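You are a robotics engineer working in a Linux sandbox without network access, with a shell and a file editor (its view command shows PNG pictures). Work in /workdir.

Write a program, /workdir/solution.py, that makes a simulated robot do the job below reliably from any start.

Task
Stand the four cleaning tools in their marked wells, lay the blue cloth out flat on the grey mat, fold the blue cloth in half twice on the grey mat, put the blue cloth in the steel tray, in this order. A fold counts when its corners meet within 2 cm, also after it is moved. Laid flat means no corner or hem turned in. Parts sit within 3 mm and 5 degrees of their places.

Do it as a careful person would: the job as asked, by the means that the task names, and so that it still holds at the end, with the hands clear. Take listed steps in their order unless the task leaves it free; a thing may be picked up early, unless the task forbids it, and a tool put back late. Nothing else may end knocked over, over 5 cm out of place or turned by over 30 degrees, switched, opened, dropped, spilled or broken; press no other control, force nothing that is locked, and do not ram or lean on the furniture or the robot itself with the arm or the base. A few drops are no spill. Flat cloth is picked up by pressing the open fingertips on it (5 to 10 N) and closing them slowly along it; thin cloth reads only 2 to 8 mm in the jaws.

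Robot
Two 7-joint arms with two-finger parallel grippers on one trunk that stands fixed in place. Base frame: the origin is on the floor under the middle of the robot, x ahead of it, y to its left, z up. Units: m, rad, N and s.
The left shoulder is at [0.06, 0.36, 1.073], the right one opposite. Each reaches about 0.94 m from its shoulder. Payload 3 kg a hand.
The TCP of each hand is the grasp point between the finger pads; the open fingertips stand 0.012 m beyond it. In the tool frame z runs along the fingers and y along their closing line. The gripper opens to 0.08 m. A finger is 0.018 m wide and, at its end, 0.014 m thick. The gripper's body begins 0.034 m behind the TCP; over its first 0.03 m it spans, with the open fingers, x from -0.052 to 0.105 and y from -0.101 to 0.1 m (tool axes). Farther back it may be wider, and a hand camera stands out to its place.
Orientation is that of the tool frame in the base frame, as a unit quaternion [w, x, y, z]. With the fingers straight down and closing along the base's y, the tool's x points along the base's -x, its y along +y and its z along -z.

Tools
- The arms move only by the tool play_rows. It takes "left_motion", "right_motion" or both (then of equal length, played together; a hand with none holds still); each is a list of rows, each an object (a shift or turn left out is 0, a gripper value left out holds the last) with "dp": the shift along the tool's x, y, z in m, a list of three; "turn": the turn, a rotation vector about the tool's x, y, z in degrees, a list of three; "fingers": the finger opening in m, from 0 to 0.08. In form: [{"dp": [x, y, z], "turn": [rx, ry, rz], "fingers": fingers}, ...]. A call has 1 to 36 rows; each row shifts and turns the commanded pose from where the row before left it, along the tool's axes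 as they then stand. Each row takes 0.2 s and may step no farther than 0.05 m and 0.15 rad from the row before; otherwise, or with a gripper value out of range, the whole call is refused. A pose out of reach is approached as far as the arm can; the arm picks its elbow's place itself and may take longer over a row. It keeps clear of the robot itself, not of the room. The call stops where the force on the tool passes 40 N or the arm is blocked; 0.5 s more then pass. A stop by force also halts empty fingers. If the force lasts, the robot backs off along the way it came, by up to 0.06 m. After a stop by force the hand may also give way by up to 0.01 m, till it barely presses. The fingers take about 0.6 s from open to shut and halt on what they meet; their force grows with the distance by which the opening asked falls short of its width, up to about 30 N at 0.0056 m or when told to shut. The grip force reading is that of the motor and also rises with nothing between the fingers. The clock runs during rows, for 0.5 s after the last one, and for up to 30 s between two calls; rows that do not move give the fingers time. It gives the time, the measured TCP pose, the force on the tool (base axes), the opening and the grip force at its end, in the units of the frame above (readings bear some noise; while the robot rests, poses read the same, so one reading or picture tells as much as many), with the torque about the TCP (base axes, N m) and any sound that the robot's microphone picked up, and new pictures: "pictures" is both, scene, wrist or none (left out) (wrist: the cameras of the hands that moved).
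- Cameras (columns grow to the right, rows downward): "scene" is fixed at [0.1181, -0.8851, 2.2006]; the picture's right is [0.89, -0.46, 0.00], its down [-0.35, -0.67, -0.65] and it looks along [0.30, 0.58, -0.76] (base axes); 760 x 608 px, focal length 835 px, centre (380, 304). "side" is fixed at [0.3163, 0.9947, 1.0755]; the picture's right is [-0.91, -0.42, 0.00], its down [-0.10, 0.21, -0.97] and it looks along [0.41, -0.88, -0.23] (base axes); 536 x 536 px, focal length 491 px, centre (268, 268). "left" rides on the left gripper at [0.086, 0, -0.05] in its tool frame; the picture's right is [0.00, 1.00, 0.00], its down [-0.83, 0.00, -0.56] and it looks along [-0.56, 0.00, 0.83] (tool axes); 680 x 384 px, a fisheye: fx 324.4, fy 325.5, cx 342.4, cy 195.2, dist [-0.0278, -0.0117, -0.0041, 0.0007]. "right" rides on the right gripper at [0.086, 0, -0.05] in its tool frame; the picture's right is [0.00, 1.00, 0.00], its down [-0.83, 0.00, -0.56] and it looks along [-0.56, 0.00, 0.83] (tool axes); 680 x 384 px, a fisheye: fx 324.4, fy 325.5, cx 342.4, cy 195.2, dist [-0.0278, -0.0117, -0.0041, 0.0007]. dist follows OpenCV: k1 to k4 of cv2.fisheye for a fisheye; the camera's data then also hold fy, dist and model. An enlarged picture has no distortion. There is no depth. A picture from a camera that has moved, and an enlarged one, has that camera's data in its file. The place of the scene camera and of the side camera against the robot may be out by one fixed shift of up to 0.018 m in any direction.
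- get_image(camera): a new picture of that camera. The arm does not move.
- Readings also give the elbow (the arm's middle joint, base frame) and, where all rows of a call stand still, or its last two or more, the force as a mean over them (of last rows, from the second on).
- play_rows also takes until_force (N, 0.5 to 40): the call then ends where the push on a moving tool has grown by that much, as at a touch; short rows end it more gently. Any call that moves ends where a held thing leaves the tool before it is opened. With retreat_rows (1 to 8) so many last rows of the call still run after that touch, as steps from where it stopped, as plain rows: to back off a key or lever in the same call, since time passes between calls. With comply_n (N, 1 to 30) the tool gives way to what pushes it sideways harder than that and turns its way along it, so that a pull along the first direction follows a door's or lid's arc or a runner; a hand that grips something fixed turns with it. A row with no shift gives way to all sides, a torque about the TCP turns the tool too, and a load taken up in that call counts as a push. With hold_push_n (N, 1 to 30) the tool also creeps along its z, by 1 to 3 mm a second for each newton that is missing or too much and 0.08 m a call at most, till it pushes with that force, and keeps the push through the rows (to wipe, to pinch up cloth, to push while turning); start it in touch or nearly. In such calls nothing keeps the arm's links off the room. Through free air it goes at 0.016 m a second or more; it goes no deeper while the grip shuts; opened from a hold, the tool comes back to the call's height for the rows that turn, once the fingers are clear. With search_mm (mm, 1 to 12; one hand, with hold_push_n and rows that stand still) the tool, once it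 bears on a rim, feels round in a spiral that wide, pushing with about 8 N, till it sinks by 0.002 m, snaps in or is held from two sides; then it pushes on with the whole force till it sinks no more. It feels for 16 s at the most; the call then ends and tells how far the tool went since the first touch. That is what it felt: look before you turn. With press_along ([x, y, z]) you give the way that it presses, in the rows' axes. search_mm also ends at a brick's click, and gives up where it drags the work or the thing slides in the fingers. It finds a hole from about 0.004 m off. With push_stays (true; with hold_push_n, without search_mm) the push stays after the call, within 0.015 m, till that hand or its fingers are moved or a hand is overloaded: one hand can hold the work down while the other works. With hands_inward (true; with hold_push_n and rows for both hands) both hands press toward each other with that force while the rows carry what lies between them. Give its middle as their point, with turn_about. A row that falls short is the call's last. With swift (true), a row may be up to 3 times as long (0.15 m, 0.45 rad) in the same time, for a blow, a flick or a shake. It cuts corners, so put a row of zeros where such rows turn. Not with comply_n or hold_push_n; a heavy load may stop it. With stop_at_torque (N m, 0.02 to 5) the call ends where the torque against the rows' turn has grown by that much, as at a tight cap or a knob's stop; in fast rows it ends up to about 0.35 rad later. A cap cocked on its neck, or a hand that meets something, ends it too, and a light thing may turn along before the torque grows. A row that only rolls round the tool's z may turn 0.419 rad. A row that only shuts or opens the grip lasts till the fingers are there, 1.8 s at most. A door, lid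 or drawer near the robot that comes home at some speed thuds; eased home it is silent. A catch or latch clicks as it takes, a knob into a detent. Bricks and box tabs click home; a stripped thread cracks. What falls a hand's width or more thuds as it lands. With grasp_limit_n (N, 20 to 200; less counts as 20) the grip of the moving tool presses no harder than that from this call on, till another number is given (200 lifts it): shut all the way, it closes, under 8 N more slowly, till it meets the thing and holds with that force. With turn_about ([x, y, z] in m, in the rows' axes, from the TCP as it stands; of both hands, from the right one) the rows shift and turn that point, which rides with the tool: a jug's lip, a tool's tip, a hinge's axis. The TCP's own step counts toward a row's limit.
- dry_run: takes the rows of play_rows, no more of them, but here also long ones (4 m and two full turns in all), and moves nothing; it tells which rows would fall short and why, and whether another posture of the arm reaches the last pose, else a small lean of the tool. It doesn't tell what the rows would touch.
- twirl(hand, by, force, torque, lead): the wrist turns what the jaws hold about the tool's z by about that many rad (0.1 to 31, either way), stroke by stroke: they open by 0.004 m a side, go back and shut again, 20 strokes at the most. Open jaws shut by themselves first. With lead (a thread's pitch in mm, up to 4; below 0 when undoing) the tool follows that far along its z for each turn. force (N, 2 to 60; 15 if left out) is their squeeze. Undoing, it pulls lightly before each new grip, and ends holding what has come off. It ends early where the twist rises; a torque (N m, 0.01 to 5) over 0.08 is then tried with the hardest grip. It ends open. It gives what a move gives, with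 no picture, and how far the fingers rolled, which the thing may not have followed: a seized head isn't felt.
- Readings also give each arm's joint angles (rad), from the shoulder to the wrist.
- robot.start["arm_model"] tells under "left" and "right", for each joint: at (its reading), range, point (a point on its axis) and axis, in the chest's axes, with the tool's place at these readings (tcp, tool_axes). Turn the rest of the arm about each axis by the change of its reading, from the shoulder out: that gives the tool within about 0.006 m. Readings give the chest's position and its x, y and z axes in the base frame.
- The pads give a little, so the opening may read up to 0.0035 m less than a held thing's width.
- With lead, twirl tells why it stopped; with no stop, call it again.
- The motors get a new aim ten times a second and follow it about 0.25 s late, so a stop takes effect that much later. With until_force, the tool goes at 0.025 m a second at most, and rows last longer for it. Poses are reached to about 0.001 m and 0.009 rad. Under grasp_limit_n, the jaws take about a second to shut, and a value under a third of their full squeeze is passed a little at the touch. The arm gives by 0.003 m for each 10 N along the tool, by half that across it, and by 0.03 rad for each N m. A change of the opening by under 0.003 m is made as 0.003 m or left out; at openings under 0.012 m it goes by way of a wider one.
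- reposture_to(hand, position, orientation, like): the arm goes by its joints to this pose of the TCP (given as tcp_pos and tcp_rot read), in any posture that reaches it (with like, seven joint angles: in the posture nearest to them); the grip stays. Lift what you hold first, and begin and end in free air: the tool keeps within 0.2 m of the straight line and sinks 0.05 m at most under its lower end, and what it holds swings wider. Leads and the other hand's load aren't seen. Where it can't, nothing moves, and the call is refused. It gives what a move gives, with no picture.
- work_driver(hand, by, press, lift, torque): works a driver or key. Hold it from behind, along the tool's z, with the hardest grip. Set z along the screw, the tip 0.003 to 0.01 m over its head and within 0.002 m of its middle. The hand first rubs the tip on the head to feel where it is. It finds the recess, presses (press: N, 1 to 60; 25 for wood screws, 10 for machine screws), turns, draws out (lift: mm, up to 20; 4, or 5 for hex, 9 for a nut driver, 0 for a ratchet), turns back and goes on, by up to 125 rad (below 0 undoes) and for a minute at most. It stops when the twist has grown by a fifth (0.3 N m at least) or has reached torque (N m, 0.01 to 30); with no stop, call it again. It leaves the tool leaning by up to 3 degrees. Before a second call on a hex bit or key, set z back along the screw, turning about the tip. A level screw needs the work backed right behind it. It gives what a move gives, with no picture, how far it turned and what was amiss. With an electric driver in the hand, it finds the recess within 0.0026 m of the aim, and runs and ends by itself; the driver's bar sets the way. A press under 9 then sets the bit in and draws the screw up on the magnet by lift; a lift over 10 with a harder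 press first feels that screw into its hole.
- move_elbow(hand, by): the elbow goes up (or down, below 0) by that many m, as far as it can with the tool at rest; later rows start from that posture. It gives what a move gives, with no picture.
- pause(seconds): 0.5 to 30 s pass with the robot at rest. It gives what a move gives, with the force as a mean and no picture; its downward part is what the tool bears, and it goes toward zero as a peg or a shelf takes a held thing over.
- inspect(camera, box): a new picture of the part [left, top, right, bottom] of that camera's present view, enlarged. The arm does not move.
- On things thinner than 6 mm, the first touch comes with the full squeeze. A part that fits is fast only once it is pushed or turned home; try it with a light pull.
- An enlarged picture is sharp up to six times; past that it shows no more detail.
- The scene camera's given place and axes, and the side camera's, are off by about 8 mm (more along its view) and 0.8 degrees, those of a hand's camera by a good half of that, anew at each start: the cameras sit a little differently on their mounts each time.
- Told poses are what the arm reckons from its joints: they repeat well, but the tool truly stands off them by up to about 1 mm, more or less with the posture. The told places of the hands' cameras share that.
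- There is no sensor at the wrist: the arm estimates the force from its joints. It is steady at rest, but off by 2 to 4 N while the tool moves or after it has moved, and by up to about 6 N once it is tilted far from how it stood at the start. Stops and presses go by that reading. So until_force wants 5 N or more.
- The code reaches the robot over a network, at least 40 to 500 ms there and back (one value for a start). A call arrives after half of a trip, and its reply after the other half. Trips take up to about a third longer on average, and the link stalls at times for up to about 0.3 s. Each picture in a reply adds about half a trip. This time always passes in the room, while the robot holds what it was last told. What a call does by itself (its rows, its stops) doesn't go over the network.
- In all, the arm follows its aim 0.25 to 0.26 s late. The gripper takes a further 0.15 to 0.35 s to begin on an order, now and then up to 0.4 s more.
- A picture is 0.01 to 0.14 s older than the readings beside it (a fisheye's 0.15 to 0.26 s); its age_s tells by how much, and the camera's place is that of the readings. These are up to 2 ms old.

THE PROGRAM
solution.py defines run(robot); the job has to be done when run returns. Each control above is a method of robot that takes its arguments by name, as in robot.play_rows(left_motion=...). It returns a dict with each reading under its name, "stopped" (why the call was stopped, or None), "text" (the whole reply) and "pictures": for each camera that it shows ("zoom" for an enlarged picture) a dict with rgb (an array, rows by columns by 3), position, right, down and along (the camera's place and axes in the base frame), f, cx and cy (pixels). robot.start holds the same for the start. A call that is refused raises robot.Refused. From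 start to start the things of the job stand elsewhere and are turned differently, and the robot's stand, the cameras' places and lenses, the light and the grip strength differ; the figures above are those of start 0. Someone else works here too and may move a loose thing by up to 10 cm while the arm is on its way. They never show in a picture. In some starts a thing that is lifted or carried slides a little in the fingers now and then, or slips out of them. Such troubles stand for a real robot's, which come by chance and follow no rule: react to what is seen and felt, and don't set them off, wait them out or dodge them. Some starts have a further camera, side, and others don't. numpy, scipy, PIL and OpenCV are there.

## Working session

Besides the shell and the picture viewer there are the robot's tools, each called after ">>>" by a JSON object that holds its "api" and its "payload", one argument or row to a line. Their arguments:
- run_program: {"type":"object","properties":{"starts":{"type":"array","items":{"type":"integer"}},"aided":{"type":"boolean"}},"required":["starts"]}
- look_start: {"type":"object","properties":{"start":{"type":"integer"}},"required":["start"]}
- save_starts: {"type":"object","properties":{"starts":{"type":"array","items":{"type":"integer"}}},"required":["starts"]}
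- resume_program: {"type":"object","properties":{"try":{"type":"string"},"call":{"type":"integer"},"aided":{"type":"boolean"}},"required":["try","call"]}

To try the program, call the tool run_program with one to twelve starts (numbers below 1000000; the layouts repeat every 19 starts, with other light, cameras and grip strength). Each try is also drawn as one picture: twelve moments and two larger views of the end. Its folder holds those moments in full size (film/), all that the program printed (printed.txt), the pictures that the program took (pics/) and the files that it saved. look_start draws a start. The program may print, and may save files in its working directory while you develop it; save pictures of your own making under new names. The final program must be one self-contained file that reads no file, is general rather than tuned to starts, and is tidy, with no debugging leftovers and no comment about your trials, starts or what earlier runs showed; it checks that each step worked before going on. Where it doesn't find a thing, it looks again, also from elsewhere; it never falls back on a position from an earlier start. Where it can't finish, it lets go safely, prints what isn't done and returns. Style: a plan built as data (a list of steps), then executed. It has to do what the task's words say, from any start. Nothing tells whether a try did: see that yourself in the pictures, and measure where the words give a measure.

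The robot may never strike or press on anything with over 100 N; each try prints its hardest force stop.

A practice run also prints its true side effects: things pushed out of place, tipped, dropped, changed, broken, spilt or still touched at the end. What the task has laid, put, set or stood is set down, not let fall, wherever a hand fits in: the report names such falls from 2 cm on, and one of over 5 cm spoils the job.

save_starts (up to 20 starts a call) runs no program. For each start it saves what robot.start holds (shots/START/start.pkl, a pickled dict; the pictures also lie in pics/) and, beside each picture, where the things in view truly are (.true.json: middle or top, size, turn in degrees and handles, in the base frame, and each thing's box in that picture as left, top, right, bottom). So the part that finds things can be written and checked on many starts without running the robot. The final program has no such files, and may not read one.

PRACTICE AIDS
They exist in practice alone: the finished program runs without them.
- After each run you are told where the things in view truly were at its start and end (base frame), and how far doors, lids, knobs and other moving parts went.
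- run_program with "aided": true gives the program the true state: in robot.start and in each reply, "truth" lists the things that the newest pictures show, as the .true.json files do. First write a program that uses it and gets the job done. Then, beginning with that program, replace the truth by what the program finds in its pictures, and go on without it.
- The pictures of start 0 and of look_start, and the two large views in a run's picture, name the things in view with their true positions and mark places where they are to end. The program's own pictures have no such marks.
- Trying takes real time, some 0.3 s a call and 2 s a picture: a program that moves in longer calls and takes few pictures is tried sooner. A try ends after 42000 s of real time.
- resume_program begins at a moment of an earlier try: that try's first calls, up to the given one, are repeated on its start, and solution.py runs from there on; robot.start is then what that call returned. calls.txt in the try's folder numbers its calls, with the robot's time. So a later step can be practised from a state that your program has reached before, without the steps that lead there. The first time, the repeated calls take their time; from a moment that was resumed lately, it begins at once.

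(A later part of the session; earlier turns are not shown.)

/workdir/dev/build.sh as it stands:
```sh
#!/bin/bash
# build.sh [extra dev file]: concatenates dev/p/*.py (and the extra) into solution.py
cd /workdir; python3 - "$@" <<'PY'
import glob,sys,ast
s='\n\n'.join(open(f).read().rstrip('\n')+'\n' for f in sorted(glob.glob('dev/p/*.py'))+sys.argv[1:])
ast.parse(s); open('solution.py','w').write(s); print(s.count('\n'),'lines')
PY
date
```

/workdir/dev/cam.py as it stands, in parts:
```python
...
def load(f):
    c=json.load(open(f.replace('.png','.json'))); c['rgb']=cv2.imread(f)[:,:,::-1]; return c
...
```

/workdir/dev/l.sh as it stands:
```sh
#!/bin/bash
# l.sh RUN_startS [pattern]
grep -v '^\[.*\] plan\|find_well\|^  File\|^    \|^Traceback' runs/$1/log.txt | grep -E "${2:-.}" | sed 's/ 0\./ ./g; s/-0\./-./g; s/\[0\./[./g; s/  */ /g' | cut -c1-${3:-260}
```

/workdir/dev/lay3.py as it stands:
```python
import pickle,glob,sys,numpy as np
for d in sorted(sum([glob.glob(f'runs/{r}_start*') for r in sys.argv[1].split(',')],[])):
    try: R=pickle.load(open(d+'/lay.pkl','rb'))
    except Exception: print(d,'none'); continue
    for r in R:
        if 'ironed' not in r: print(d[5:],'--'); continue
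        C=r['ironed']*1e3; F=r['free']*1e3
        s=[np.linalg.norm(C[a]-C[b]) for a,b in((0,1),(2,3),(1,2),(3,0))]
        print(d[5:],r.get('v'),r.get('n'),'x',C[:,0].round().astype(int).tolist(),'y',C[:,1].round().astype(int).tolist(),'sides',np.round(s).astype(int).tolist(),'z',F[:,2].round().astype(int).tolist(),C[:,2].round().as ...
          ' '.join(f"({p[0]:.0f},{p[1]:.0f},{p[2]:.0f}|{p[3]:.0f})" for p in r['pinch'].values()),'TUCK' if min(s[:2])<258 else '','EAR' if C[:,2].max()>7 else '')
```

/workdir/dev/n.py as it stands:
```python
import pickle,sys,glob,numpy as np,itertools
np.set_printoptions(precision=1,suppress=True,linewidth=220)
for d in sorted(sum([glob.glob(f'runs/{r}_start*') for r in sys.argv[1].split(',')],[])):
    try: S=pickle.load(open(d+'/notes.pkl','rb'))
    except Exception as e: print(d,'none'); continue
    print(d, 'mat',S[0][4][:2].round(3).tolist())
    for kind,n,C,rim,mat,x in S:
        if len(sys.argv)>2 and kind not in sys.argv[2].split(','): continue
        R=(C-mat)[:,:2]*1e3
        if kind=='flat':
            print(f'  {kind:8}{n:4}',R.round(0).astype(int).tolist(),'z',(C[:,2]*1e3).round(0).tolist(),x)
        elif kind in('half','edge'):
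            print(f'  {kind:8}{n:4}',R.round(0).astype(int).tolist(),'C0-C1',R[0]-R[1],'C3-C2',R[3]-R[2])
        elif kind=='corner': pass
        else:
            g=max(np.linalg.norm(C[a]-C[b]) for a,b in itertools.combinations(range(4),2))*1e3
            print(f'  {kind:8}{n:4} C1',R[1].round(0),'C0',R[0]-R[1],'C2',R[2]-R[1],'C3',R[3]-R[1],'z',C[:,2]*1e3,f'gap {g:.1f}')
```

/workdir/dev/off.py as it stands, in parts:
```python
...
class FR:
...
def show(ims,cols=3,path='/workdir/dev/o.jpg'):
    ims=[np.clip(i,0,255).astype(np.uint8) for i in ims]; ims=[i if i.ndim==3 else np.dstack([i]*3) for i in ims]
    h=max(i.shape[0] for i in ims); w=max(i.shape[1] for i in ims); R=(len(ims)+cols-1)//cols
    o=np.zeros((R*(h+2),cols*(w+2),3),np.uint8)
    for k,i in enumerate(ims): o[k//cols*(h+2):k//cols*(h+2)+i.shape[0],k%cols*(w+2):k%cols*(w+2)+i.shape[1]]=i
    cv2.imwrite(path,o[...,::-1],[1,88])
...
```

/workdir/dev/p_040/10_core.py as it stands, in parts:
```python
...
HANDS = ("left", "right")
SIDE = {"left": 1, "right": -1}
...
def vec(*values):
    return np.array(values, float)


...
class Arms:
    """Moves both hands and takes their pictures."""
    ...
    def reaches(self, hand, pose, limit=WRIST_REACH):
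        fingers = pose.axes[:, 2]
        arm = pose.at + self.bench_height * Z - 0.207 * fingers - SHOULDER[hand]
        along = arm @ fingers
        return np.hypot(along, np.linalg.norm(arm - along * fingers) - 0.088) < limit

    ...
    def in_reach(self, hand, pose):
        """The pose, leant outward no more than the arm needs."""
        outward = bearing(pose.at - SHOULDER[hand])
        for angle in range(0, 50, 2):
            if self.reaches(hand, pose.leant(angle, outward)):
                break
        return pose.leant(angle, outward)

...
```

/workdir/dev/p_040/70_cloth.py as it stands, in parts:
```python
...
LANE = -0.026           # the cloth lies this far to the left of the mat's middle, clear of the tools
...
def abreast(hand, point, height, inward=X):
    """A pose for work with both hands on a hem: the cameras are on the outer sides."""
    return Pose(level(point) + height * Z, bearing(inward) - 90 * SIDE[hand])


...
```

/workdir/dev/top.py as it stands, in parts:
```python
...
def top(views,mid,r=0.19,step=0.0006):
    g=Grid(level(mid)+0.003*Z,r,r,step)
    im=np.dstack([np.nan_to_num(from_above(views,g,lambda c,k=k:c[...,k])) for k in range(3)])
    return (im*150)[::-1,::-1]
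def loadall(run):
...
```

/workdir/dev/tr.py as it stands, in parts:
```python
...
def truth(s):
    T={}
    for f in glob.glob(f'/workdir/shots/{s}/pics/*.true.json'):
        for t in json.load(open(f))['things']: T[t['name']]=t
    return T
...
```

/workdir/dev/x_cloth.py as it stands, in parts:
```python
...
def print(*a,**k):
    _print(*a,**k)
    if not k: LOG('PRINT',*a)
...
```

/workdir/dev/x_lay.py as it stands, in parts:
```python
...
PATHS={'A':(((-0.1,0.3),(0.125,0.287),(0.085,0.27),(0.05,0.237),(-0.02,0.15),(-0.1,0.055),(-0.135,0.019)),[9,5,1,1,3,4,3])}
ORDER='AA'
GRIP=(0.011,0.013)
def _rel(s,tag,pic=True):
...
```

```bash
cd /workdir; python3 dev/lay3.py 042 | cut -c1-190; for s in 46 49; do dev/l.sh 042_start$s "lay time|REL|hem|Trouble|STOP|TEXT"; done
```

```text
042_start44 A 59 x [-176, 78, 60, -166] y [-160, -148, 127, 112] sides [254, 226, 276, 272] z [3, 3, 3, 3] [3, 3, 3, 3] (0,12,-13|2) (0,14,-14|2) TUCK 
042_start44 A 86 x [-164, 78, 60, -151] y [-164, -147, 128, 108] sides [243, 212, 276, 272] z [3, 3, 3, 3] [3, 3, 3, 3] (-1,15,-13|2) (0,14,-12|2) TUCK 
042_start45 A 58 x [-168, 93, 77, -175] y [-164, -153, 122, 107] sides [261, 252, 275, 271] z [3, 3, 3, 3] [3, 3, 3, 3] (-0,12,-13|2) (-0,12,-14|2) TUCK 
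042_start45 A 86 x [-168, 88, 74, -154] y [-166, -155, 122, 105] sides [256, 229, 277, 271] z [3, 3, 3, 3] [3, 3, 3, 3] (0,16,-14|2) (-1,16,-13|2) TUCK 
042_start46 A 61 x [-165, 94, 78, -179] y [-166, -155, 119, 104] sides [259, 257, 274, 270] z [3, 3, 3, 3] [3, 3, 3, 3] (1,13,-12|2) (-0,13,-13|2) TUCK 
042_start46 A 90 x [-163, 91, 78, -168] y [-166, -155, 120, 107] sides [254, 246, 275, 273] z [3, 3, 3, 3] [3, 3, 3, 3] (1,14,-12|2) (-1,16,-13|2) TUCK 
042_start49 A 57 x [-167, 82, 77, -180] y [-161, -154, 120, 105] sides [249, 257, 274, 266] z [3, 3, 3, 14] [3, 3, 3, 6] (-0,-3,8|2) (-0,13,-12|2) TUCK 
042_start49 A 83 x [-136, 54, -2, -207] y [-159, -113, 155, 88] sides [195, 216, 274, 257] z [3, 3, 3, 14] [3, 3, 3, 5] (-1,15,-12|3) (0,17,-13|2) TUCK 
[26 57s] hem [[.6, 1.7, 1.0], [.2, -.5, 1.0]]
[35 73s] hem [[-.8, -.9, 1.0], [-.8, .4, 1.0]]
[42 87s] REL pinch {'left': [.6, 12.7, -12.0, 2.0], 'right': [-.0, 12.7, -13.0, 2.0]}
[44 96s] lay time 6.0 5.7
[45 97s] REL laid {'left': [.8, 13.2, -12.3, 1.7], 'right': [.2, 12.7, -13.8, 2.0]}
[64 125s] hem [[-3.2, 1.0, 3.0], [-1.4, -1.2, 3.0]]
[66 129s] hem [[-1.2, 1.3, 3.0], [-1.1, -1.3, 3.0]]
[72 140s] REL pinch {'left': [1.0, 14.1, -12.2, 2.0], 'right': [-.6, 16.3, -12.7, 2.2]}
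[74 150s] lay time 6.0 5.7
[75 151s] REL laid {'left': [.8, 14.7, -12.5, 2.0], 'right': [-.6, 16.1, -12.2, 2.2]}
[26 59s] hem [[-.6, 1.3, 3.0], [.0, .8, 1.0]]
[35 78s] hem [[-1.1, .6, 3.0], [-1.3, .3, 1.0]]
[40 95s] REL pinch {'left': [-.2, -2.6, 7.5, 1.9], 'right': [-.2, 12.6, -12.4, 1.9]}
[42 105s] lay time 6.299999999999997 5.7
[43 106s] REL laid {'left': [-.2, -2.7, 8.6, 1.9], 'right': [.2, 13.6, -12.4, 1.9]}
[60 134s] hem [[-2.0, -.2, 6.0], [-2.0, -.3, 3.0]]
[62 139s] hem [[-.4, 2.1, 6.0], [-1.0, -1.3, 3.0]]
[67 149s] REL pinch {'left': [-.6, 15.2, -12.3, 2.6], 'right': [.2, 16.8, -12.8, 1.9]}
[69 159s] lay time 6.5 5.7
[70 160s] REL laid {'left': [-.6, 15.5, -11.9, 2.6], 'right': [-.1, 16.9, -12.3, 1.9]}
```

View /workdir/runs/042_start49/film.png

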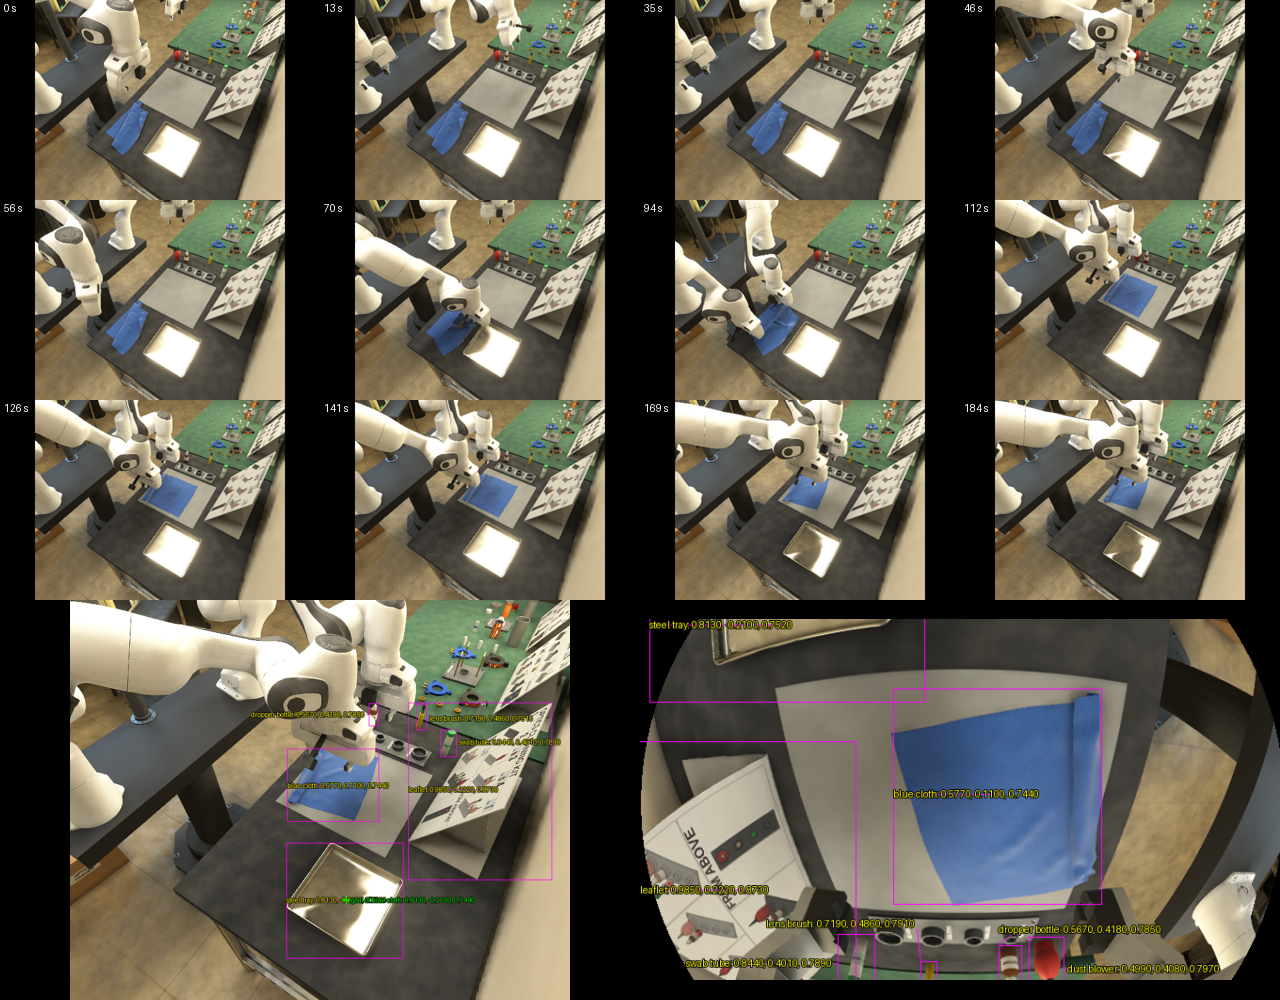

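```bash
cd /workdir/dev; cat off.py | head -30; python3 - <<'EOF'
from off import *
a=Arms(FR({})); a.bench_height=.74
for m in sorted({(.718,.165),(.668,.215),(.718,.065),(.568,.115),(.768,.115),(.618,.065),(.668,.165),(.668,.115),(.668,.065)}):
    o=[]
    for x in (.123,.135,.15,.165):
        r=[]
        for h in HANDS:
            p=abreast(h,vec(m[0]+x,m[1]+LANE+SIDE[h]*.125,0),.265); q=a.in_reach(h,p); r.append(f"{np.linalg.norm(q.tilt):.0f}{'' if a.reaches(h,q) else '!'}")
        o.append('/'.join(r))
    print(m,o)
EOF
```

```text
import glob,pickle,sys,numpy as np,cv2
np.set_printoptions(precision=4,suppress=True,linewidth=170)
for _f in sorted(glob.glob('/workdir/dev/p/*.py')): exec(compile(open(_f).read(),_f,'exec'))
class FR:
    def __init__(s,start): s.start=start
def mkview(a,hand,pic,axes):
    v=View.__new__(View); v.arms,v.hand,v.picture,v.tool_axes=a,hand,pic,axes; v.rgb=np.asarray(pic['rgb'],np.float32); return v
def load029(s):
    out,truth=pickle.load(open(f'/workdir/runs/029_start{s}/views.pkl','rb'))
    a=Arms(FR({})); return a,[mkview(a,h,p,ax) for t,h,p,ax,tx,j in out],{t['name']:t for t in truth},out
def show(ims,cols=3,path='/workdir/dev/o.jpg'):
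    ims=[np.clip(i,0,255).astype(np.uint8) for i in ims]; ims=[i if i.ndim==3 else np.dstack([i]*3) for i in ims]
    h=max(i.shape[0] for i in ims); w=max(i.shape[1] for i in ims); R=(len(ims)+cols-1)//cols
    o=np.zeros((R*(h+2),cols*(w+2),3),np.uint8)
    for k,i in enumerate(ims): o[k//cols*(h+2):k//cols*(h+2)+i.shape[0],k%cols*(w+2):k%cols*(w+2)+i.shape[1]]=i
    cv2.imwrite(path,o[...,::-1],[1,88])
S029=[1,4,5,6,9,12,15,18]
def cal029(s):
    a,V,T,out=load029(s); m=find_mat(V[:1])
    m=calibrate(a,'left',[v for v in V[1:] if v.hand=='left'],m,0.03); calibrate(a,'right',[v for v in V[1:] if v.hand=='right'],m,0.0007)
    return a,V,T,m
def loadrun(run):
    """views of a logged run, by call number"""
    import json,os
    out={}; files=[]
    for f in sorted(glob.glob(f'/workdir/runs/{run}/pics/*.json')):
        if f.endswith('.true.json'): continue
        j=json.load(open(f)); files.append([f[:-5]+'.png',np.r_[j['position'],j['along'],j['f']/1000]])
    for d in pickle.load(open(f'/workdir/runs/{run}/views.pkl','rb')):
        key=np.r_[d['pic']['position'],d['pic']['along'],d['pic']['f']/1000]
(0.568, 0.115) ['0/0', '0/0', '0/0', '0/0']
(0.618, 0.065) ['0/0', '0/0', '0/0', '0/0']
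(0.668, 0.065) ['0/0', '0/4', '2/8', '4/10']
(0.668, 0.115) ['0/6', '0/8', '0/12', '2/16']
(0.668, 0.165) ['0/12', '0/14', '0/18', '0/22']
(0.668, 0.215) ['0/18', '0/22', '0/26', '0/30']
(0.718, 0.065) ['6/14', '10/16', '14/20', '18/24']
(0.718, 0.165) ['2/24', '6/28', '10/34', '14/40']
(0.768, 0.115) ['18/34', '22/38', '26/46', '32/48!']
```

```bash
cd /workdir; python3 - <<'EOF'
s=open('dev/x_lay.py').read()
s=s.replace("ORDER='AA'","""PATHS['B']=(((-0.1,0.3),(0.14,0.28),(0.14,0.264),(0.095,0.243),(0.06,0.222),(0.013,0.183),(-0.055,0.118),(-0.1,0.055),(-0.125,0.019)),[9,8,2,3,2,3,4,3,3])
ORDER='BB'""").replace("GRIP=(0.011,0.013)","GRIP=(0.012,0.013)")
open('dev/x_lay.py','w').write(s)
EOF
dev/build.sh dev/x_log.py dev/x_cloth.py dev/x_lay.py; python3 dev/smoke.py
```

```text
1730 lines
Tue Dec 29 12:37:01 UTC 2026
69 calls 116 s
```

>>> {"api": "run_program", "payload": {
  "starts": [46,49,44,45],
  "aided": true
}}

```text
start 46: the program ran to its end; ended at 179 s after 91 calls; force stops 0; side effects: none; picture: runs/043_start46/film.png
truly, at the start (base frame, m): dust blower middle [0.487, 0.431, 0.797], turned 128.0 degrees; dropper bottle middle [0.734, 0.407, 0.785], turned 43.0 degrees; swab tube middle [0.601, 0.435, 0.789], turned -103.0 degrees; lens brush middle [0.631, 0.381, 0.791], turned -92.0 degrees; blue cloth middle [0.497, -0.282, 0.746], its own corners [[0.449, -0.404, 0.741], [0.609, -0.413, 0.741], [0.475, -0.204, 0.749], [0.398, -0.144, 0.741]], 51% lying open; grey mat top [0.618, 0.065, 0.742], turned -90.0 degrees; steel tray top [0.763, -0.26, 0.744], turned -90.0 degrees; steel tray middle [0.763, -0.26, 0.752], turned -90.0 degrees; thumb nut middle [0.618, 0.598, 0.746], turned 90.0 degrees; cooling plate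 middle [0.643, 0.698, 0.745], turned -90.0 degrees; thumb nut middle [0.688, 0.598, 0.746], turned 90.0 degrees
truly, at the end (base frame, m): dust blower middle [0.487, 0.431, 0.797], turned 128.0 degrees; dropper bottle middle [0.734, 0.407, 0.785], turned 43.0 degrees; swab tube middle [0.601, 0.435, 0.789], turned -103.0 degrees; lens brush middle [0.631, 0.381, 0.791], turned -92.0 degrees; blue cloth middle [0.601, 0.043, 0.743], its own corners [[0.465, -0.099, 0.743], [0.734, -0.095, 0.743], [0.734, 0.181, 0.743], [0.462, 0.175, 0.743]], 99% lying open; grey mat top [0.618, 0.065, 0.742], turned -90.0 degrees; steel tray top [0.763, -0.26, 0.744], turned -90.0 degrees; steel tray middle [0.763, -0.26, 0.752], turned -90.0 degrees; leaflet middle [0.959, 0.195, 0.873], turned -91.0 degrees
END gap 388.3

start 49: the program ran to its end; ended at 198 s after 85 calls; force stops 0; side effects: none; picture: runs/043_start49/film.png
truly, at the start (base frame, m): dust blower middle [0.499, 0.408, 0.797], turned 115.0 degrees; dropper bottle middle [0.567, 0.418, 0.785], turned 75.0 degrees; swab tube middle [0.844, 0.401, 0.789], turned -60.0 degrees; lens brush middle [0.719, 0.486, 0.791], turned -106.0 degrees; blue cloth middle [0.551, -0.213, 0.746], its own corners [[0.476, -0.318, 0.741], [0.627, -0.367, 0.741], [0.552, -0.127, 0.746], [0.489, -0.054, 0.743]], 51% lying open; grey mat top [0.668, 0.115, 0.742], turned -90.0 degrees; steel tray top [0.813, -0.21, 0.744], turned -90.0 degrees; steel tray middle [0.813, -0.21, 0.752], turned -90.0 degrees
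truly, at the end (base frame, m): dust blower middle [0.499, 0.408, 0.797], turned 115.0 degrees; dropper bottle middle [0.567, 0.418, 0.785], turned 75.0 degrees; swab tube middle [0.844, 0.401, 0.789], turned -60.0 degrees; lens brush middle [0.719, 0.486, 0.791], turned -106.0 degrees; blue cloth middle [0.649, 0.103, 0.743], its own corners [[0.521, -0.043, 0.743], [0.788, -0.027, 0.743], [0.772, 0.248, 0.743], [0.506, 0.224, 0.749]], 99% lying open; grey mat top [0.668, 0.115, 0.742], turned -90.0 degrees; steel tray top [0.813, -0.21, 0.744], turned -90.0 degrees; steel tray middle [0.813, -0.21, 0.752], turned -90.0 degrees; leaflet middle [0.985, 0.222, 0.873], turned -93.0 degrees
END gap 384.3

start 44: the program ran to its end; ended at 177 s after 84 calls; force stops 0; side effects: none; picture: runs/043_start44/film.png
truly, at the start (base frame, m): dust blower middle [0.577, 0.46, 0.797], turned 70.0 degrees; dropper bottle middle [0.649, 0.496, 0.785], turned -121.0 degrees; swab tube middle [0.854, 0.47, 0.789], turned -86.0 degrees; lens brush middle [0.751, 0.453, 0.791], turned -117.0 degrees; blue cloth middle [0.628, -0.226, 0.746], its own corners [[0.56, -0.337, 0.741], [0.716, -0.374, 0.741], [0.619, -0.144, 0.749], [0.555, -0.073, 0.741]], 52% lying open; grey mat top [0.768, 0.115, 0.742], turned -90.0 degrees; steel tray top [0.913, -0.21, 0.744], turned -90.0 degrees
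truly, at the end (base frame, m): dust blower middle [0.577, 0.46, 0.797], turned 70.0 degrees; dropper bottle middle [0.649, 0.496, 0.785], turned -121.0 degrees; swab tube middle [0.854, 0.47, 0.789], turned -86.0 degrees; lens brush middle [0.751, 0.453, 0.791], turned -117.0 degrees; blue cloth middle [0.752, 0.094, 0.743], its own corners [[0.619, -0.047, 0.743], [0.886, -0.043, 0.743], [0.884, 0.232, 0.743], [0.613, 0.225, 0.743]], 98% lying open; grey mat top [0.768, 0.115, 0.742], turned -90.0 degrees; steel tray top [0.913, -0.21, 0.744], turned -90.0 degrees; steel tray middle [0.913, -0.21, 0.752], turned -90.0 degrees; leaflet middle [1.075, 0.167, 0.873], turned -90.0 degrees
END gap 384.8

start 45: the program ran to its end; ended at 200 s after 92 calls; force stops 0; side effects: none; picture: runs/043_start45/film.png
truly, at the start (base frame, m): dust blower middle [0.524, 0.376, 0.797], turned -86.0 degrees; dropper bottle middle [0.614, 0.437, 0.785], turned 36.0 degrees; swab tube middle [0.744, 0.397, 0.789], turned -72.0 degrees; lens brush middle [0.681, 0.405, 0.791], turned -58.0 degrees; blue cloth middle [0.537, -0.288, 0.746], its own corners [[0.483, -0.405, 0.741], [0.641, -0.425, 0.741], [0.52, -0.208, 0.749], [0.447, -0.144, 0.741]], 51% lying open; grey mat top [0.618, 0.065, 0.742], turned -90.0 degrees; steel tray top [0.763, -0.26, 0.744], turned -90.0 degrees; steel tray middle [0.763, -0.26, 0.752], turned -90.0 degrees; thumb nut middle [0.618, 0.598, 0.746], turned 90.0 degrees; thumb nut middle [0.688, 0.598, 0.746], turned 90.0 degrees; leaflet middle [0.941, 0.214, 0.873], turned -82.0 degrees; thumb nut middle [0.758, 0.598, 0.746], turned 90.0 degrees; glass trap chamber middle [0.833, 0.598, 0.775], turned -90.0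 degrees
truly, at the end (base frame, m): dust blower middle [0.524, 0.376, 0.797], turned -86.0 degrees; dropper bottle middle [0.614, 0.437, 0.785], turned 36.0 degrees; swab tube middle [0.744, 0.397, 0.789], turned -72.0 degrees; lens brush middle [0.681, 0.405, 0.791], turned -58.0 degrees; blue cloth middle [0.602, 0.043, 0.743], its own corners [[0.468, -0.099, 0.743], [0.736, -0.093, 0.743], [0.734, 0.181, 0.743], [0.462, 0.174, 0.743]], 98% lying open; grey mat top [0.618, 0.065, 0.742], turned -90.0 degrees; steel tray top [0.763, -0.26, 0.744], turned -90.0 degrees; steel tray middle [0.763, -0.26, 0.752], turned -90.0 degrees; leaflet middle [0.941, 0.214, 0.873], turned -82.0 degrees
END gap 386.2
```

```bash
cd /workdir; python3 dev/lay3.py 043 | cut -c1-190; for s in 46 49 44 45; do dev/l.sh 043_start$s "Trouble|STOP|TEXT"; done
```

```text
043_start44 B 57 x [-148, 119, 114, -156] y [-162, -158, 116, 107] sides [267, 270, 274, 269] z [3, 3, 3, 3] [3, 3, 3, 3] (-0,13,-13|2) (-0,14,-14|2)  
043_start44 B 84 x [-149, 118, 116, -155] y [-163, -159, 116, 109] sides [267, 271, 275, 272] z [3, 3, 3, 3] [3, 3, 3, 3] (-0,14,-13|2) (-0,17,-13|2)  
043_start45 B 62 x [-151, 115, 118, -152] y [-160, -164, 111, 108] sides [266, 270, 275, 268] z [3, 3, 3, 3] [3, 3, 3, 3] (0,12,-12|2) (-0,14,-12|2)  
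043_start45 B 92 x [-151, 117, 115, -157] y [-164, -158, 116, 109] sides [268, 272, 274, 273] z [3, 3, 3, 3] [3, 3, 3, 3] (-0,14,-12|2) (-1,14,-12|2)  
043_start46 B 60 x [-149, 118, 118, -153] y [-162, -162, 114, 109] sides [267, 271, 276, 271] z [3, 3, 3, 3] [3, 3, 3, 3] (0,14,-12|2) (-0,12,-13|2)  
043_start46 B 91 x [-153, 116, 116, -156] y [-164, -160, 116, 110] sides [269, 272, 276, 274] z [3, 3, 3, 3] [3, 3, 3, 3] (0,15,-12|2) (0,16,-13|2)  
043_start49 B 57 x [-151, 115, 115, -156] y [-161, -159, 115, 103] sides [266, 271, 274, 264] z [3, 3, 3, 10] [3, 3, 3, 5] (0,-1,7|2) (0,13,-13|2)  
043_start49 B 85 x [-148, 119, 103, -163] y [-158, -142, 133, 109] sides [267, 267, 275, 267] z [3, 3, 3, 3] [3, 3, 3, 9] (-0,17,-14|3) (-1,15,-13|2)  EAR
[40 83s] STOP stopped in row 9 (left hand): the held thing left the tool; the commanded pose is now the measured one
```

```bash
cd /workdir; grep -n "HEM_GRIP\|0.014 \* SIDE" dev/p_035/70_cloth.py dev/p_039/70_cloth.py | cut -c1-200; dev/l.sh 043_start49 "REL|hem|find_cloth|pinched" 200; cd dev; python3 - <<'EOF'
from top import *
ims=[]
for run in ['043_start49','043_start44','043_start46']:
    V=loadall(run); print(sorted(V))
    R=pickle.load(open(f'/workdir/runs/{run}/lay.pkl','rb'))[0]; n=R['pinch_n']
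    ns=[k for k in V if k<n][-2:]
    for k in ns:
        C=np.array(V[k][0].truth['blue cloth']['own_corners'])-[0,0,.74]
        ims.append(top(V[k],C.mean(0),0.21,0.001))
    v=[v for v in V[n] if v.hand=='left'][0]; ims.append(cv2.resize(v.rgb[174:384,235:445],(421,421)))
show(ims,3)
EOF
```

```text
dev/p_039/70_cloth.py:132:        grips = {hand: abreast(hand, ends[hand] + 0.017 * inward - 0.014 * SIDE[hand] * along, 0, inward)
[26 62s] find_cloth (V26) O(mid [ .562 -.2109] turn -3.0 size [167.8, 304.8] area .505 whole True) | true corners to rim [.1, -1.1, 31.5, -2.0] sides [158.8, 251.5, 96.5, 264.3] diag [205.6, 342.1] z 
[26 62s] hem [[-1.7, 1.3, 3.0], [-1.1, .6, 1.0]]
[35 81s] find_cloth (V35, V35) O(mid [ .5824 -.2135] turn -2.3 size [208.9, 306.3] area .658 whole True) | true corners to rim [.4, .0, 31.4, -.6] sides [160.0, 243.2, 151.6, 262.1] diag [240.2, 343.6
[35 81s] hem [[-.4, .7, 3.0], [-.4, .6, 1.0]]
[39 96s] pinched [(0.0019, np.float64(0.0149)), (0.0022, np.float64(0.014))]
[40 97s] REL pinch {'left': [.2, -1.2, 7.1, 1.9], 'right': [.2, 12.6, -13.0, 2.2]}
[44 110s] REL laid {'left': [.2, -1.1, 7.1, 1.9], 'right': [.1, 13.1, -13.9, 2.2]}
[49 119s] find_cloth (V49, V49) O(mid [.6505 .0937] turn .0 size [282.4, 272.0] area .952 whole True) | true corners to rim [-3.7, -1.7, -1.9, -1.2] sides [263.0, 274.0, 271.6, 259.2] diag [380.5, 374
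[57 131s] find_cloth (V57, V57) O(mid [.6521 .0929] turn .4 size [279.6, 273.7] area .954 whole True) | true corners to rim [-2.6, -1.4, -1.9, -1.9] sides [266.0, 274.0, 271.3, 264.1] diag [383.3, 376
[60 137s] find_cloth (V60) O(mid [.654 .0939] turn .5 size [275.9, 275.6] area .954 whole True) | true corners to rim [-2.5, -2.3, -2.9, -2.9] sides [266.0, 274.0, 271.3, 264.1] diag [383.3, 376.9] z 
[60 137s] hem [[-4.1, -.3, 5.0], [-2.3, -1.5, 3.0]]
[62 141s] find_cloth (V62, V62) O(mid [.6529 .0931] turn .5 size [279.2, 274.2] area .955 whole True) | true corners to rim [-1.6, -1.8, -1.6, -1.8] sides [266.0, 274.0, 271.3, 264.1] diag [383.3, 376
[62 141s] hem [[-.7, 2.3, 5.0], [-2.2, -.9, 3.0]]
[66 161s] pinched [(0.0026, np.float64(0.0169)), (0.0019, np.float64(0.0161))]
[67 162s] REL pinch {'left': [-.1, 17.4, -13.9, 2.6], 'right': [-.7, 14.9, -13.1, 1.9]}
[71 176s] REL laid {'left': [-.8, 17.0, -14.1, 2.6], 'right': [-.7, 14.3, -13.5, 1.9]}
[77 186s] find_cloth (V77, V77) O(mid [.6524 .1053] turn 3.5 size [274.7, 277.5] area .948 whole True) | true corners to rim [-4.2, -1.9, -1.5, -2.6] sides [263.5, 275.5, 254.0, 269.1] diag [382.5, 36
[85 198s] find_cloth (V85, V85) O(mid [.6499 .1042] turn 3.5 size [279.6, 277.4] area .958 whole True) | true corners to rim [-2.3, -1.3, -1.5, -3.1] sides [267.5, 275.5, 267.1, 267.5] diag [384.3, 37
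[4, 6, 8, 10, 12, 14, 17, 19, 21, 23, 26, 35, 40, 44, 49, 57, 60, 62, 67, 71, 77, 85]
[4, 6, 8, 10, 12, 14, 17, 19, 21, 23, 26, 35, 40, 44, 49, 57, 60, 62, 67, 71, 76, 84]
[4, 6, 8, 10, 12, 14, 17, 19, 21, 23, 26, 35, 41, 45, 51, 60, 63, 65, 71, 75, 82, 91]grep: dev/p_035/70_cloth.py: No such file or directory
```

View /workdir/dev/o.jpg

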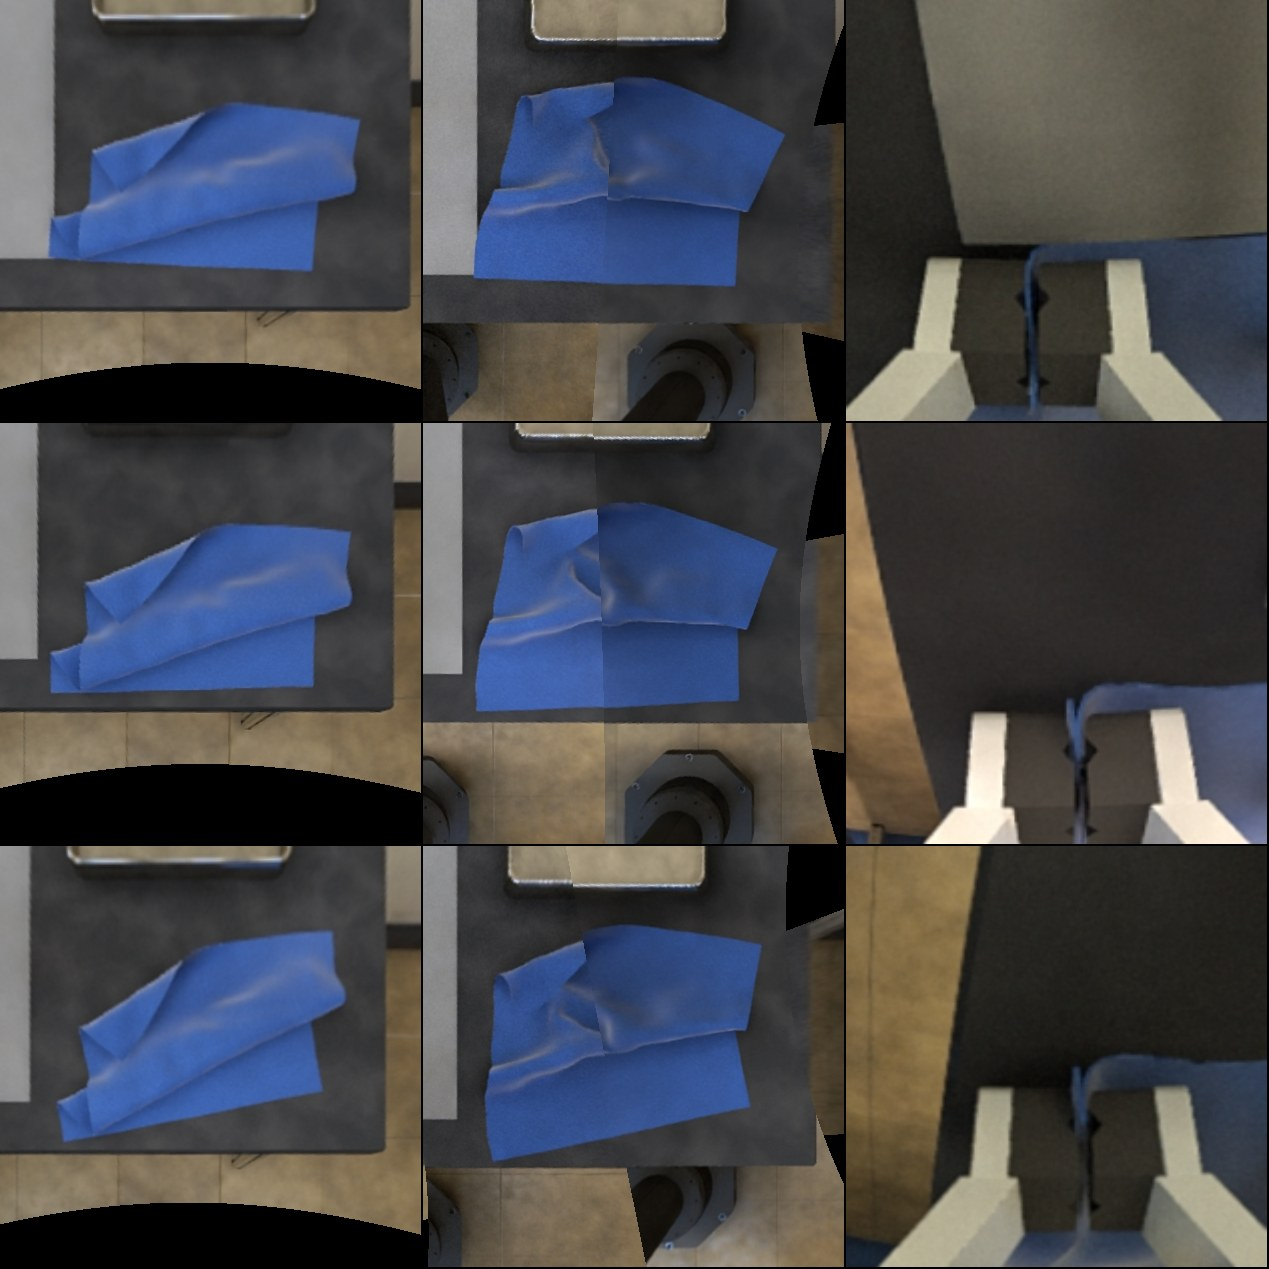

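```bash
cd /workdir; python3 dev/n.py 040 flat,half,packet | awk '/^runs/{print;c=0;next}{print}' | cut -c1-170 | sed 's/np.float64//g; s/  */ /g'
```

```text
runs/040_start38 mat [0.719, 0.165]
 flat 131 [[-143, -161], [124, -151], [111, 124], [-159, 108]] z [3.0, 3.0, 3.0, 3.0] [[90, 92, 92, 96]]
 half 141 [[-29, -165], [-28, -167], [-24, 108], [-29, 109]] C0-C1 [-1. 2.] C3-C2 [-5. 1.]
 packet 158 C1 [ -30. -161.] C0 [1. 1.] C2 [-1. -2.] C3 [-8. 4.] z [3. 4. 5. 8.] gap 10.7
 packet 168 C1 [-106. -568.] C0 [1. 0.] C2 [-2. -1.] C3 [0. 6.] z [-11. -10. -8. -1.] gap 11.7
 packet 172 C1 [-106. -568.] C0 [1. 0.] C2 [-2. -1.] C3 [0. 6.] z [-11. -10. -8. -1.] gap 11.7
 packet 182 C1 [ 79. -255.] C0 [-4. 1.] C2 [-2. -3.] C3 [ 0. -14.] z [11. 12. 13. 11.] gap 15.5
runs/040_start39 mat [0.67, 0.216]
 flat 200 [[-145, -161], [122, -154], [113, 122], [-156, 109]] z [3.0, 3.0, 3.0, 3.0] [[88, 94, 94, 94]]
 half 210 [[-29, -164], [-29, -165], [-26, 112], [-30, 111]] C0-C1 [0. 1.] C3-C2 [-4. -1.]
 packet 226 C1 [ -29. -164.] C0 [1. 1.] C2 [ 5. -5.] C3 [-1. 4.] z [ 3. 4. 5. 10.] gap 11.9
 packet 236 C1 [-105. -564.] C0 [1. 0.] C2 [-1. -6.] C3 [3. 1.] z [-4. -3. -4. 5.] gap 12.1
 packet 240 C1 [-105. -564.] C0 [1. 0.] C2 [-1. -6.] C3 [3. 1.] z [-4. -3. -4. 5.] gap 12.1
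 packet 250 C1 [ 80. -263.] C0 [-3. 2.] C2 [-5. 2.] C3 [ -6. -11.] z [15. 15. 16. 13.] gap 13.5
runs/040_start40 mat [0.717, 0.065]
 flat 133 [[-144, -164], [123, -154], [112, 122], [-159, 107]] z [3.0, 3.0, 3.0, 3.0] [[88, 94, 92, 92]]
 half 143 [[-29, -166], [-29, -166], [-25, 110], [-30, 109]] C0-C1 [0. 0.] C3-C2 [-5. -1.]
 packet 159 C1 [ -28. -165.] C0 [0. 1.] C2 [ 3. -8.] C3 [-3. 0.] z [ 3. 4. 5. 10.] gap 11.2
 packet 169 C1 [-101. -563.] C0 [1. 0.] C2 [-5. -7.] C3 [-2. 0.] z [-5. -4. -6. 3.] gap 11.8
 packet 173 C1 [-101. -563.] C0 [1. 0.] C2 [-5. -7.] C3 [-2. 0.] z [-5. -4. -6. 3.] gap 11.8
 packet 183 C1 [ 83. -263.] C0 [-3. 1.] C2 [-3. 5.] C3 [-3. -6.] z [5. 6. 6. 8.] gap 11.2
runs/040_start41 mat [0.717, 0.165]
 flat 135 [[-145, -162], [122, -156], [113, 119], [-157, 107]] z [3.0, 3.0, 3.0, 3.0] [[88, 94, 96, 94]]
 half 145 [[-30, -165], [-28, -164], [-26, 110], [-29, 110]] C0-C1 [-2. -1.] C3-C2 [-3. 0.]
 packet 159 C1 [ -28. -163.] C0 [-1. -1.] C2 [ 3. -2.] C3 [0. 5.] z [3. 4. 4. 9.] gap 9.1
 packet 169 C1 [-105. -564.] C0 [-1. 0.] C2 [ 0. -4.] C3 [5. 1.] z [-5. -5. -5. 2.] gap 9.9
 packet 173 C1 [-105. -564.] C0 [-1. 0.] C2 [ 0. -4.] C3 [5. 1.] z [-5. -5. -5. 2.] gap 9.9
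 packet 183 C1 [ 88. -258.] C0 [-2. 4.] C2 [-5. -1.] C3 [ -7. -10.] z [ 8. 9. 10. 9.] gap 14.9
runs/040_start42 mat [0.718, 0.066]
 flat 136 [[-146, -162], [120, -156], [112, 120], [-158, 107]] z [3.0, 3.0, 3.0, 3.0] [[88, 92, 92, 92]]
 half 147 [[-31, -165], [-30, -167], [-24, 109], [-28, 109]] C0-C1 [-1. 2.] C3-C2 [-4. 0.]
 packet 161 C1 [ -29. -167.] C0 [-1. 2.] C2 [ 1. -3.] C3 [-5. 6.] z [ 3. 4. 5. 10.] gap 11.9
 packet 172 C1 [-104. -566.] C0 [1. 1.] C2 [-3. -3.] C3 [1. 5.] z [-7. -6. -6. 3.] gap 12.7
 packet 176 C1 [-104. -566.] C0 [1. 1.] C2 [-3. -3.] C3 [1. 5.] z [-7. -6. -6. 3.] gap 12.7
 packet 186 C1 [ 81. -257.] C0 [-1. -1.] C2 [-3. -2.] C3 [ 0. -16.] z [6. 6. 8. 8.] gap 16.1
runs/040_start43 mat [0.569, 0.114]
 flat 131 [[-147, -160], [120, -153], [111, 123], [-158, 110]] z [3.0, 3.0, 3.0, 3.0] [[88, 94, 94, 96]]
 half 142 [[-31, -164], [-32, -166], [-24, 110], [-29, 110]] C0-C1 [1. 2.] C3-C2 [-5. 0.]
 packet 156 C1 [ -31. -166.] C0 [1. 2.] C2 [ 2. -1.] C3 [0. 5.] z [4. 4. 5. 9.] gap 7.5
 packet 166 C1 [-103. -565.] C0 [2. 0.] C2 [ 0. -3.] C3 [4. 1.] z [-8. -7. -7. 2.] gap 10.6
 packet 170 C1 [-103. -565.] C0 [2. 0.] C2 [ 0. -3.] C3 [4. 1.] z [-8. -7. -7. 2.] gap 10.6
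 packet 180 C1 [ 80. -255.] C0 [-3. 1.] C2 [-4. -2.] C3 [ -5. -12.] z [5. 6. 7. 8.] gap 13.5
runs/040_start44 mat [0.768, 0.116]
 flat 130 [[-145, -162], [122, -157], [114, 119], [-156, 107]] z [3.0, 3.0, 3.0, 3.0] [[90, 94, 94, 92]]
 half 141 [[-30, -167], [-29, -169], [-22, 107], [-26, 106]] C0-C1 [-1. 2.] C3-C2 [-4. -1.]
 packet 157 C1 [ -28. -170.] C0 [-1. 2.] C2 [ 2. -4.] C3 [-3. 4.] z [3. 4. 5. 9.] gap 10.2
 packet 167 C1 [-104. -565.] C0 [2. 2.] C2 [-3. -4.] C3 [2. 3.] z [-5. -5. -5. 3.] gap 11.7
 packet 171 C1 [-104. -565.] C0 [2. 2.] C2 [-3. -4.] C3 [2. 3.] z [-5. -5. -5. 3.] gap 11.7
 packet 181 C1 [ 60. -260.] C0 [-2. 3.] C2 [-4. 4.] C3 [-3. -9.] z [5. 6. 7. 8.] gap 13.1
runs/040_start45 mat [0.619, 0.065]
 flat 134 [[-147, -160], [120, -155], [113, 121], [-158, 109]] z [3.0, 3.0, 3.0, 3.0] [[90, 96, 96, 96]]
 half 144 [[-31, -164], [-30, -166], [-24, 110], [-30, 109]] C0-C1 [-1. 2.] C3-C2 [-6. -1.]
 packet 160 C1 [ -29. -167.] C0 [0. 2.] C2 [ 3. -5.] C3 [-4. 3.] z [3. 4. 5. 9.] gap 11.4
 packet 171 C1 [-105. -564.] C0 [2. 2.] C2 [-2. -4.] C3 [1. 3.] z [-5. -5. -5. 3.] gap 11.0
 packet 175 C1 [-105. -564.] C0 [2. 2.] C2 [-2. -4.] C3 [1. 3.] z [-5. -5. -5. 3.] gap 11.0
 packet 185 C1 [ 82. -259.] C0 [-2. 1.] C2 [-7. -1.] C3 [ -4. -12.] z [7. 7. 7. 9.] gap 13.3
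runs/040_start46 mat [0.618, 0.065]
 flat 198 [[-146, -163], [78, -140], [111, 123], [-160, 107]] z [3.0, 3.0, 3.0, 3.0] [[88, 92, 106, 96]]
 half 209 [[-60, -188], [1, -164], [-27, 112], [-29, 80]] C0-C1 [-61. -24.] C3-C2 [ -2. -32.]
runs/040_start47 mat [0.668, 0.166]
 flat 130 [[-146, -164], [120, -157], [112, 119], [-160, 106]] z [3.0, 3.0, 3.0, 3.0] [[90, 90, 96, 92]]
 half 140 [[-32, -166], [-31, -168], [-23, 109], [-29, 108]] C0-C1 [-1. 2.] C3-C2 [-6. -1.]
 packet 154 C1 [ -31. -166.] C0 [0. 1.] C2 [ 3. -12.] C3 [-1. -5.] z [3. 4. 3. 9.] gap 13.3
 packet 164 C1 [ -96. -560.] C0 [2. 0.] C2 [-8. -9.] C3 [-5. -3.] z [-3. -2. -5. 3.] gap 13.6
 packet 168 C1 [ -96. -560.] C0 [2. 0.] C2 [-8. -9.] C3 [-5. -3.] z [-3. -2. -5. 3.] gap 13.6
 packet 178 C1 [ 79. -267.] C0 [-3. 1.] C2 [-6. 9.] C3 [-3. 1.] z [5. 6. 6. 8.] gap 10.8
runs/040_start48 mat [0.717, 0.064]
 flat 150 [[-144, -160], [123, -152], [113, 124], [-158, 108]] z [3.0, 3.0, 3.0, 3.0] [[90, 94, 94, 94]]
 half 160 [[-30, -164], [-28, -166], [-23, 110], [-28, 109]] C0-C1 [-2. 2.] C3-C2 [-5. -1.]
 packet 177 C1 [ -28. -165.] C0 [0. 2.] C2 [ 6. -7.] C3 [-1. 1.] z [3. 4. 5. 9.] gap 11.4
 packet 187 C1 [-100. -560.] C0 [2. 1.] C2 [-3. -9.] C3 [ 1. -1.] z [-3. -3. -4. 5.] gap 12.7
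 packet 191 C1 [-100. -560.] C0 [2. 1.] C2 [-3. -9.] C3 [ 1. -1.] z [-3. -3. -4. 5.] gap 12.7
 packet 201 C1 [ 87. -264.] C0 [0. 2.] C2 [-6. 6.] C3 [-4. -6.] z [5. 6. 7. 8.] gap 12.2
runs/040_start49 mat [0.669, 0.115]
 flat 146 [[-144, -161], [123, -146], [103, 129], [-163, 101]] z [3.0, 3.0, 3.0, 13.0] [[90, 96, 92, 96]]
 half 157 [[-30, -165], [-29, -167], [-25, 108], [-45, 94]] C0-C1 [-1. 2.] C3-C2 [-20. -14.]
 packet 173 C1 [ -29. -160.] C0 [ 1. -1.] C2 [ -3. -10.] C3 [-13. 11.] z [ 3. 4. 4. 19.] gap 27.7
 packet 183 C1 [ -95. -567.] C0 [0. 0.] C2 [-10. -3.] C3 [ 2. 12.] z [-8. -7. -6. 13.] gap 27.0
 packet 187 C1 [ -95. -567.] C0 [0. 0.] C2 [-10. -3.] C3 [ 2. 12.] z [-8. -7. -6. 13.] gap 27.0
 packet 197 C1 [ 73. -264.] C0 [-5. 1.] C2 [2. 2.] C3 [ 10. -18.] z [ 6. 6. 7. 19.] gap 27.5
```

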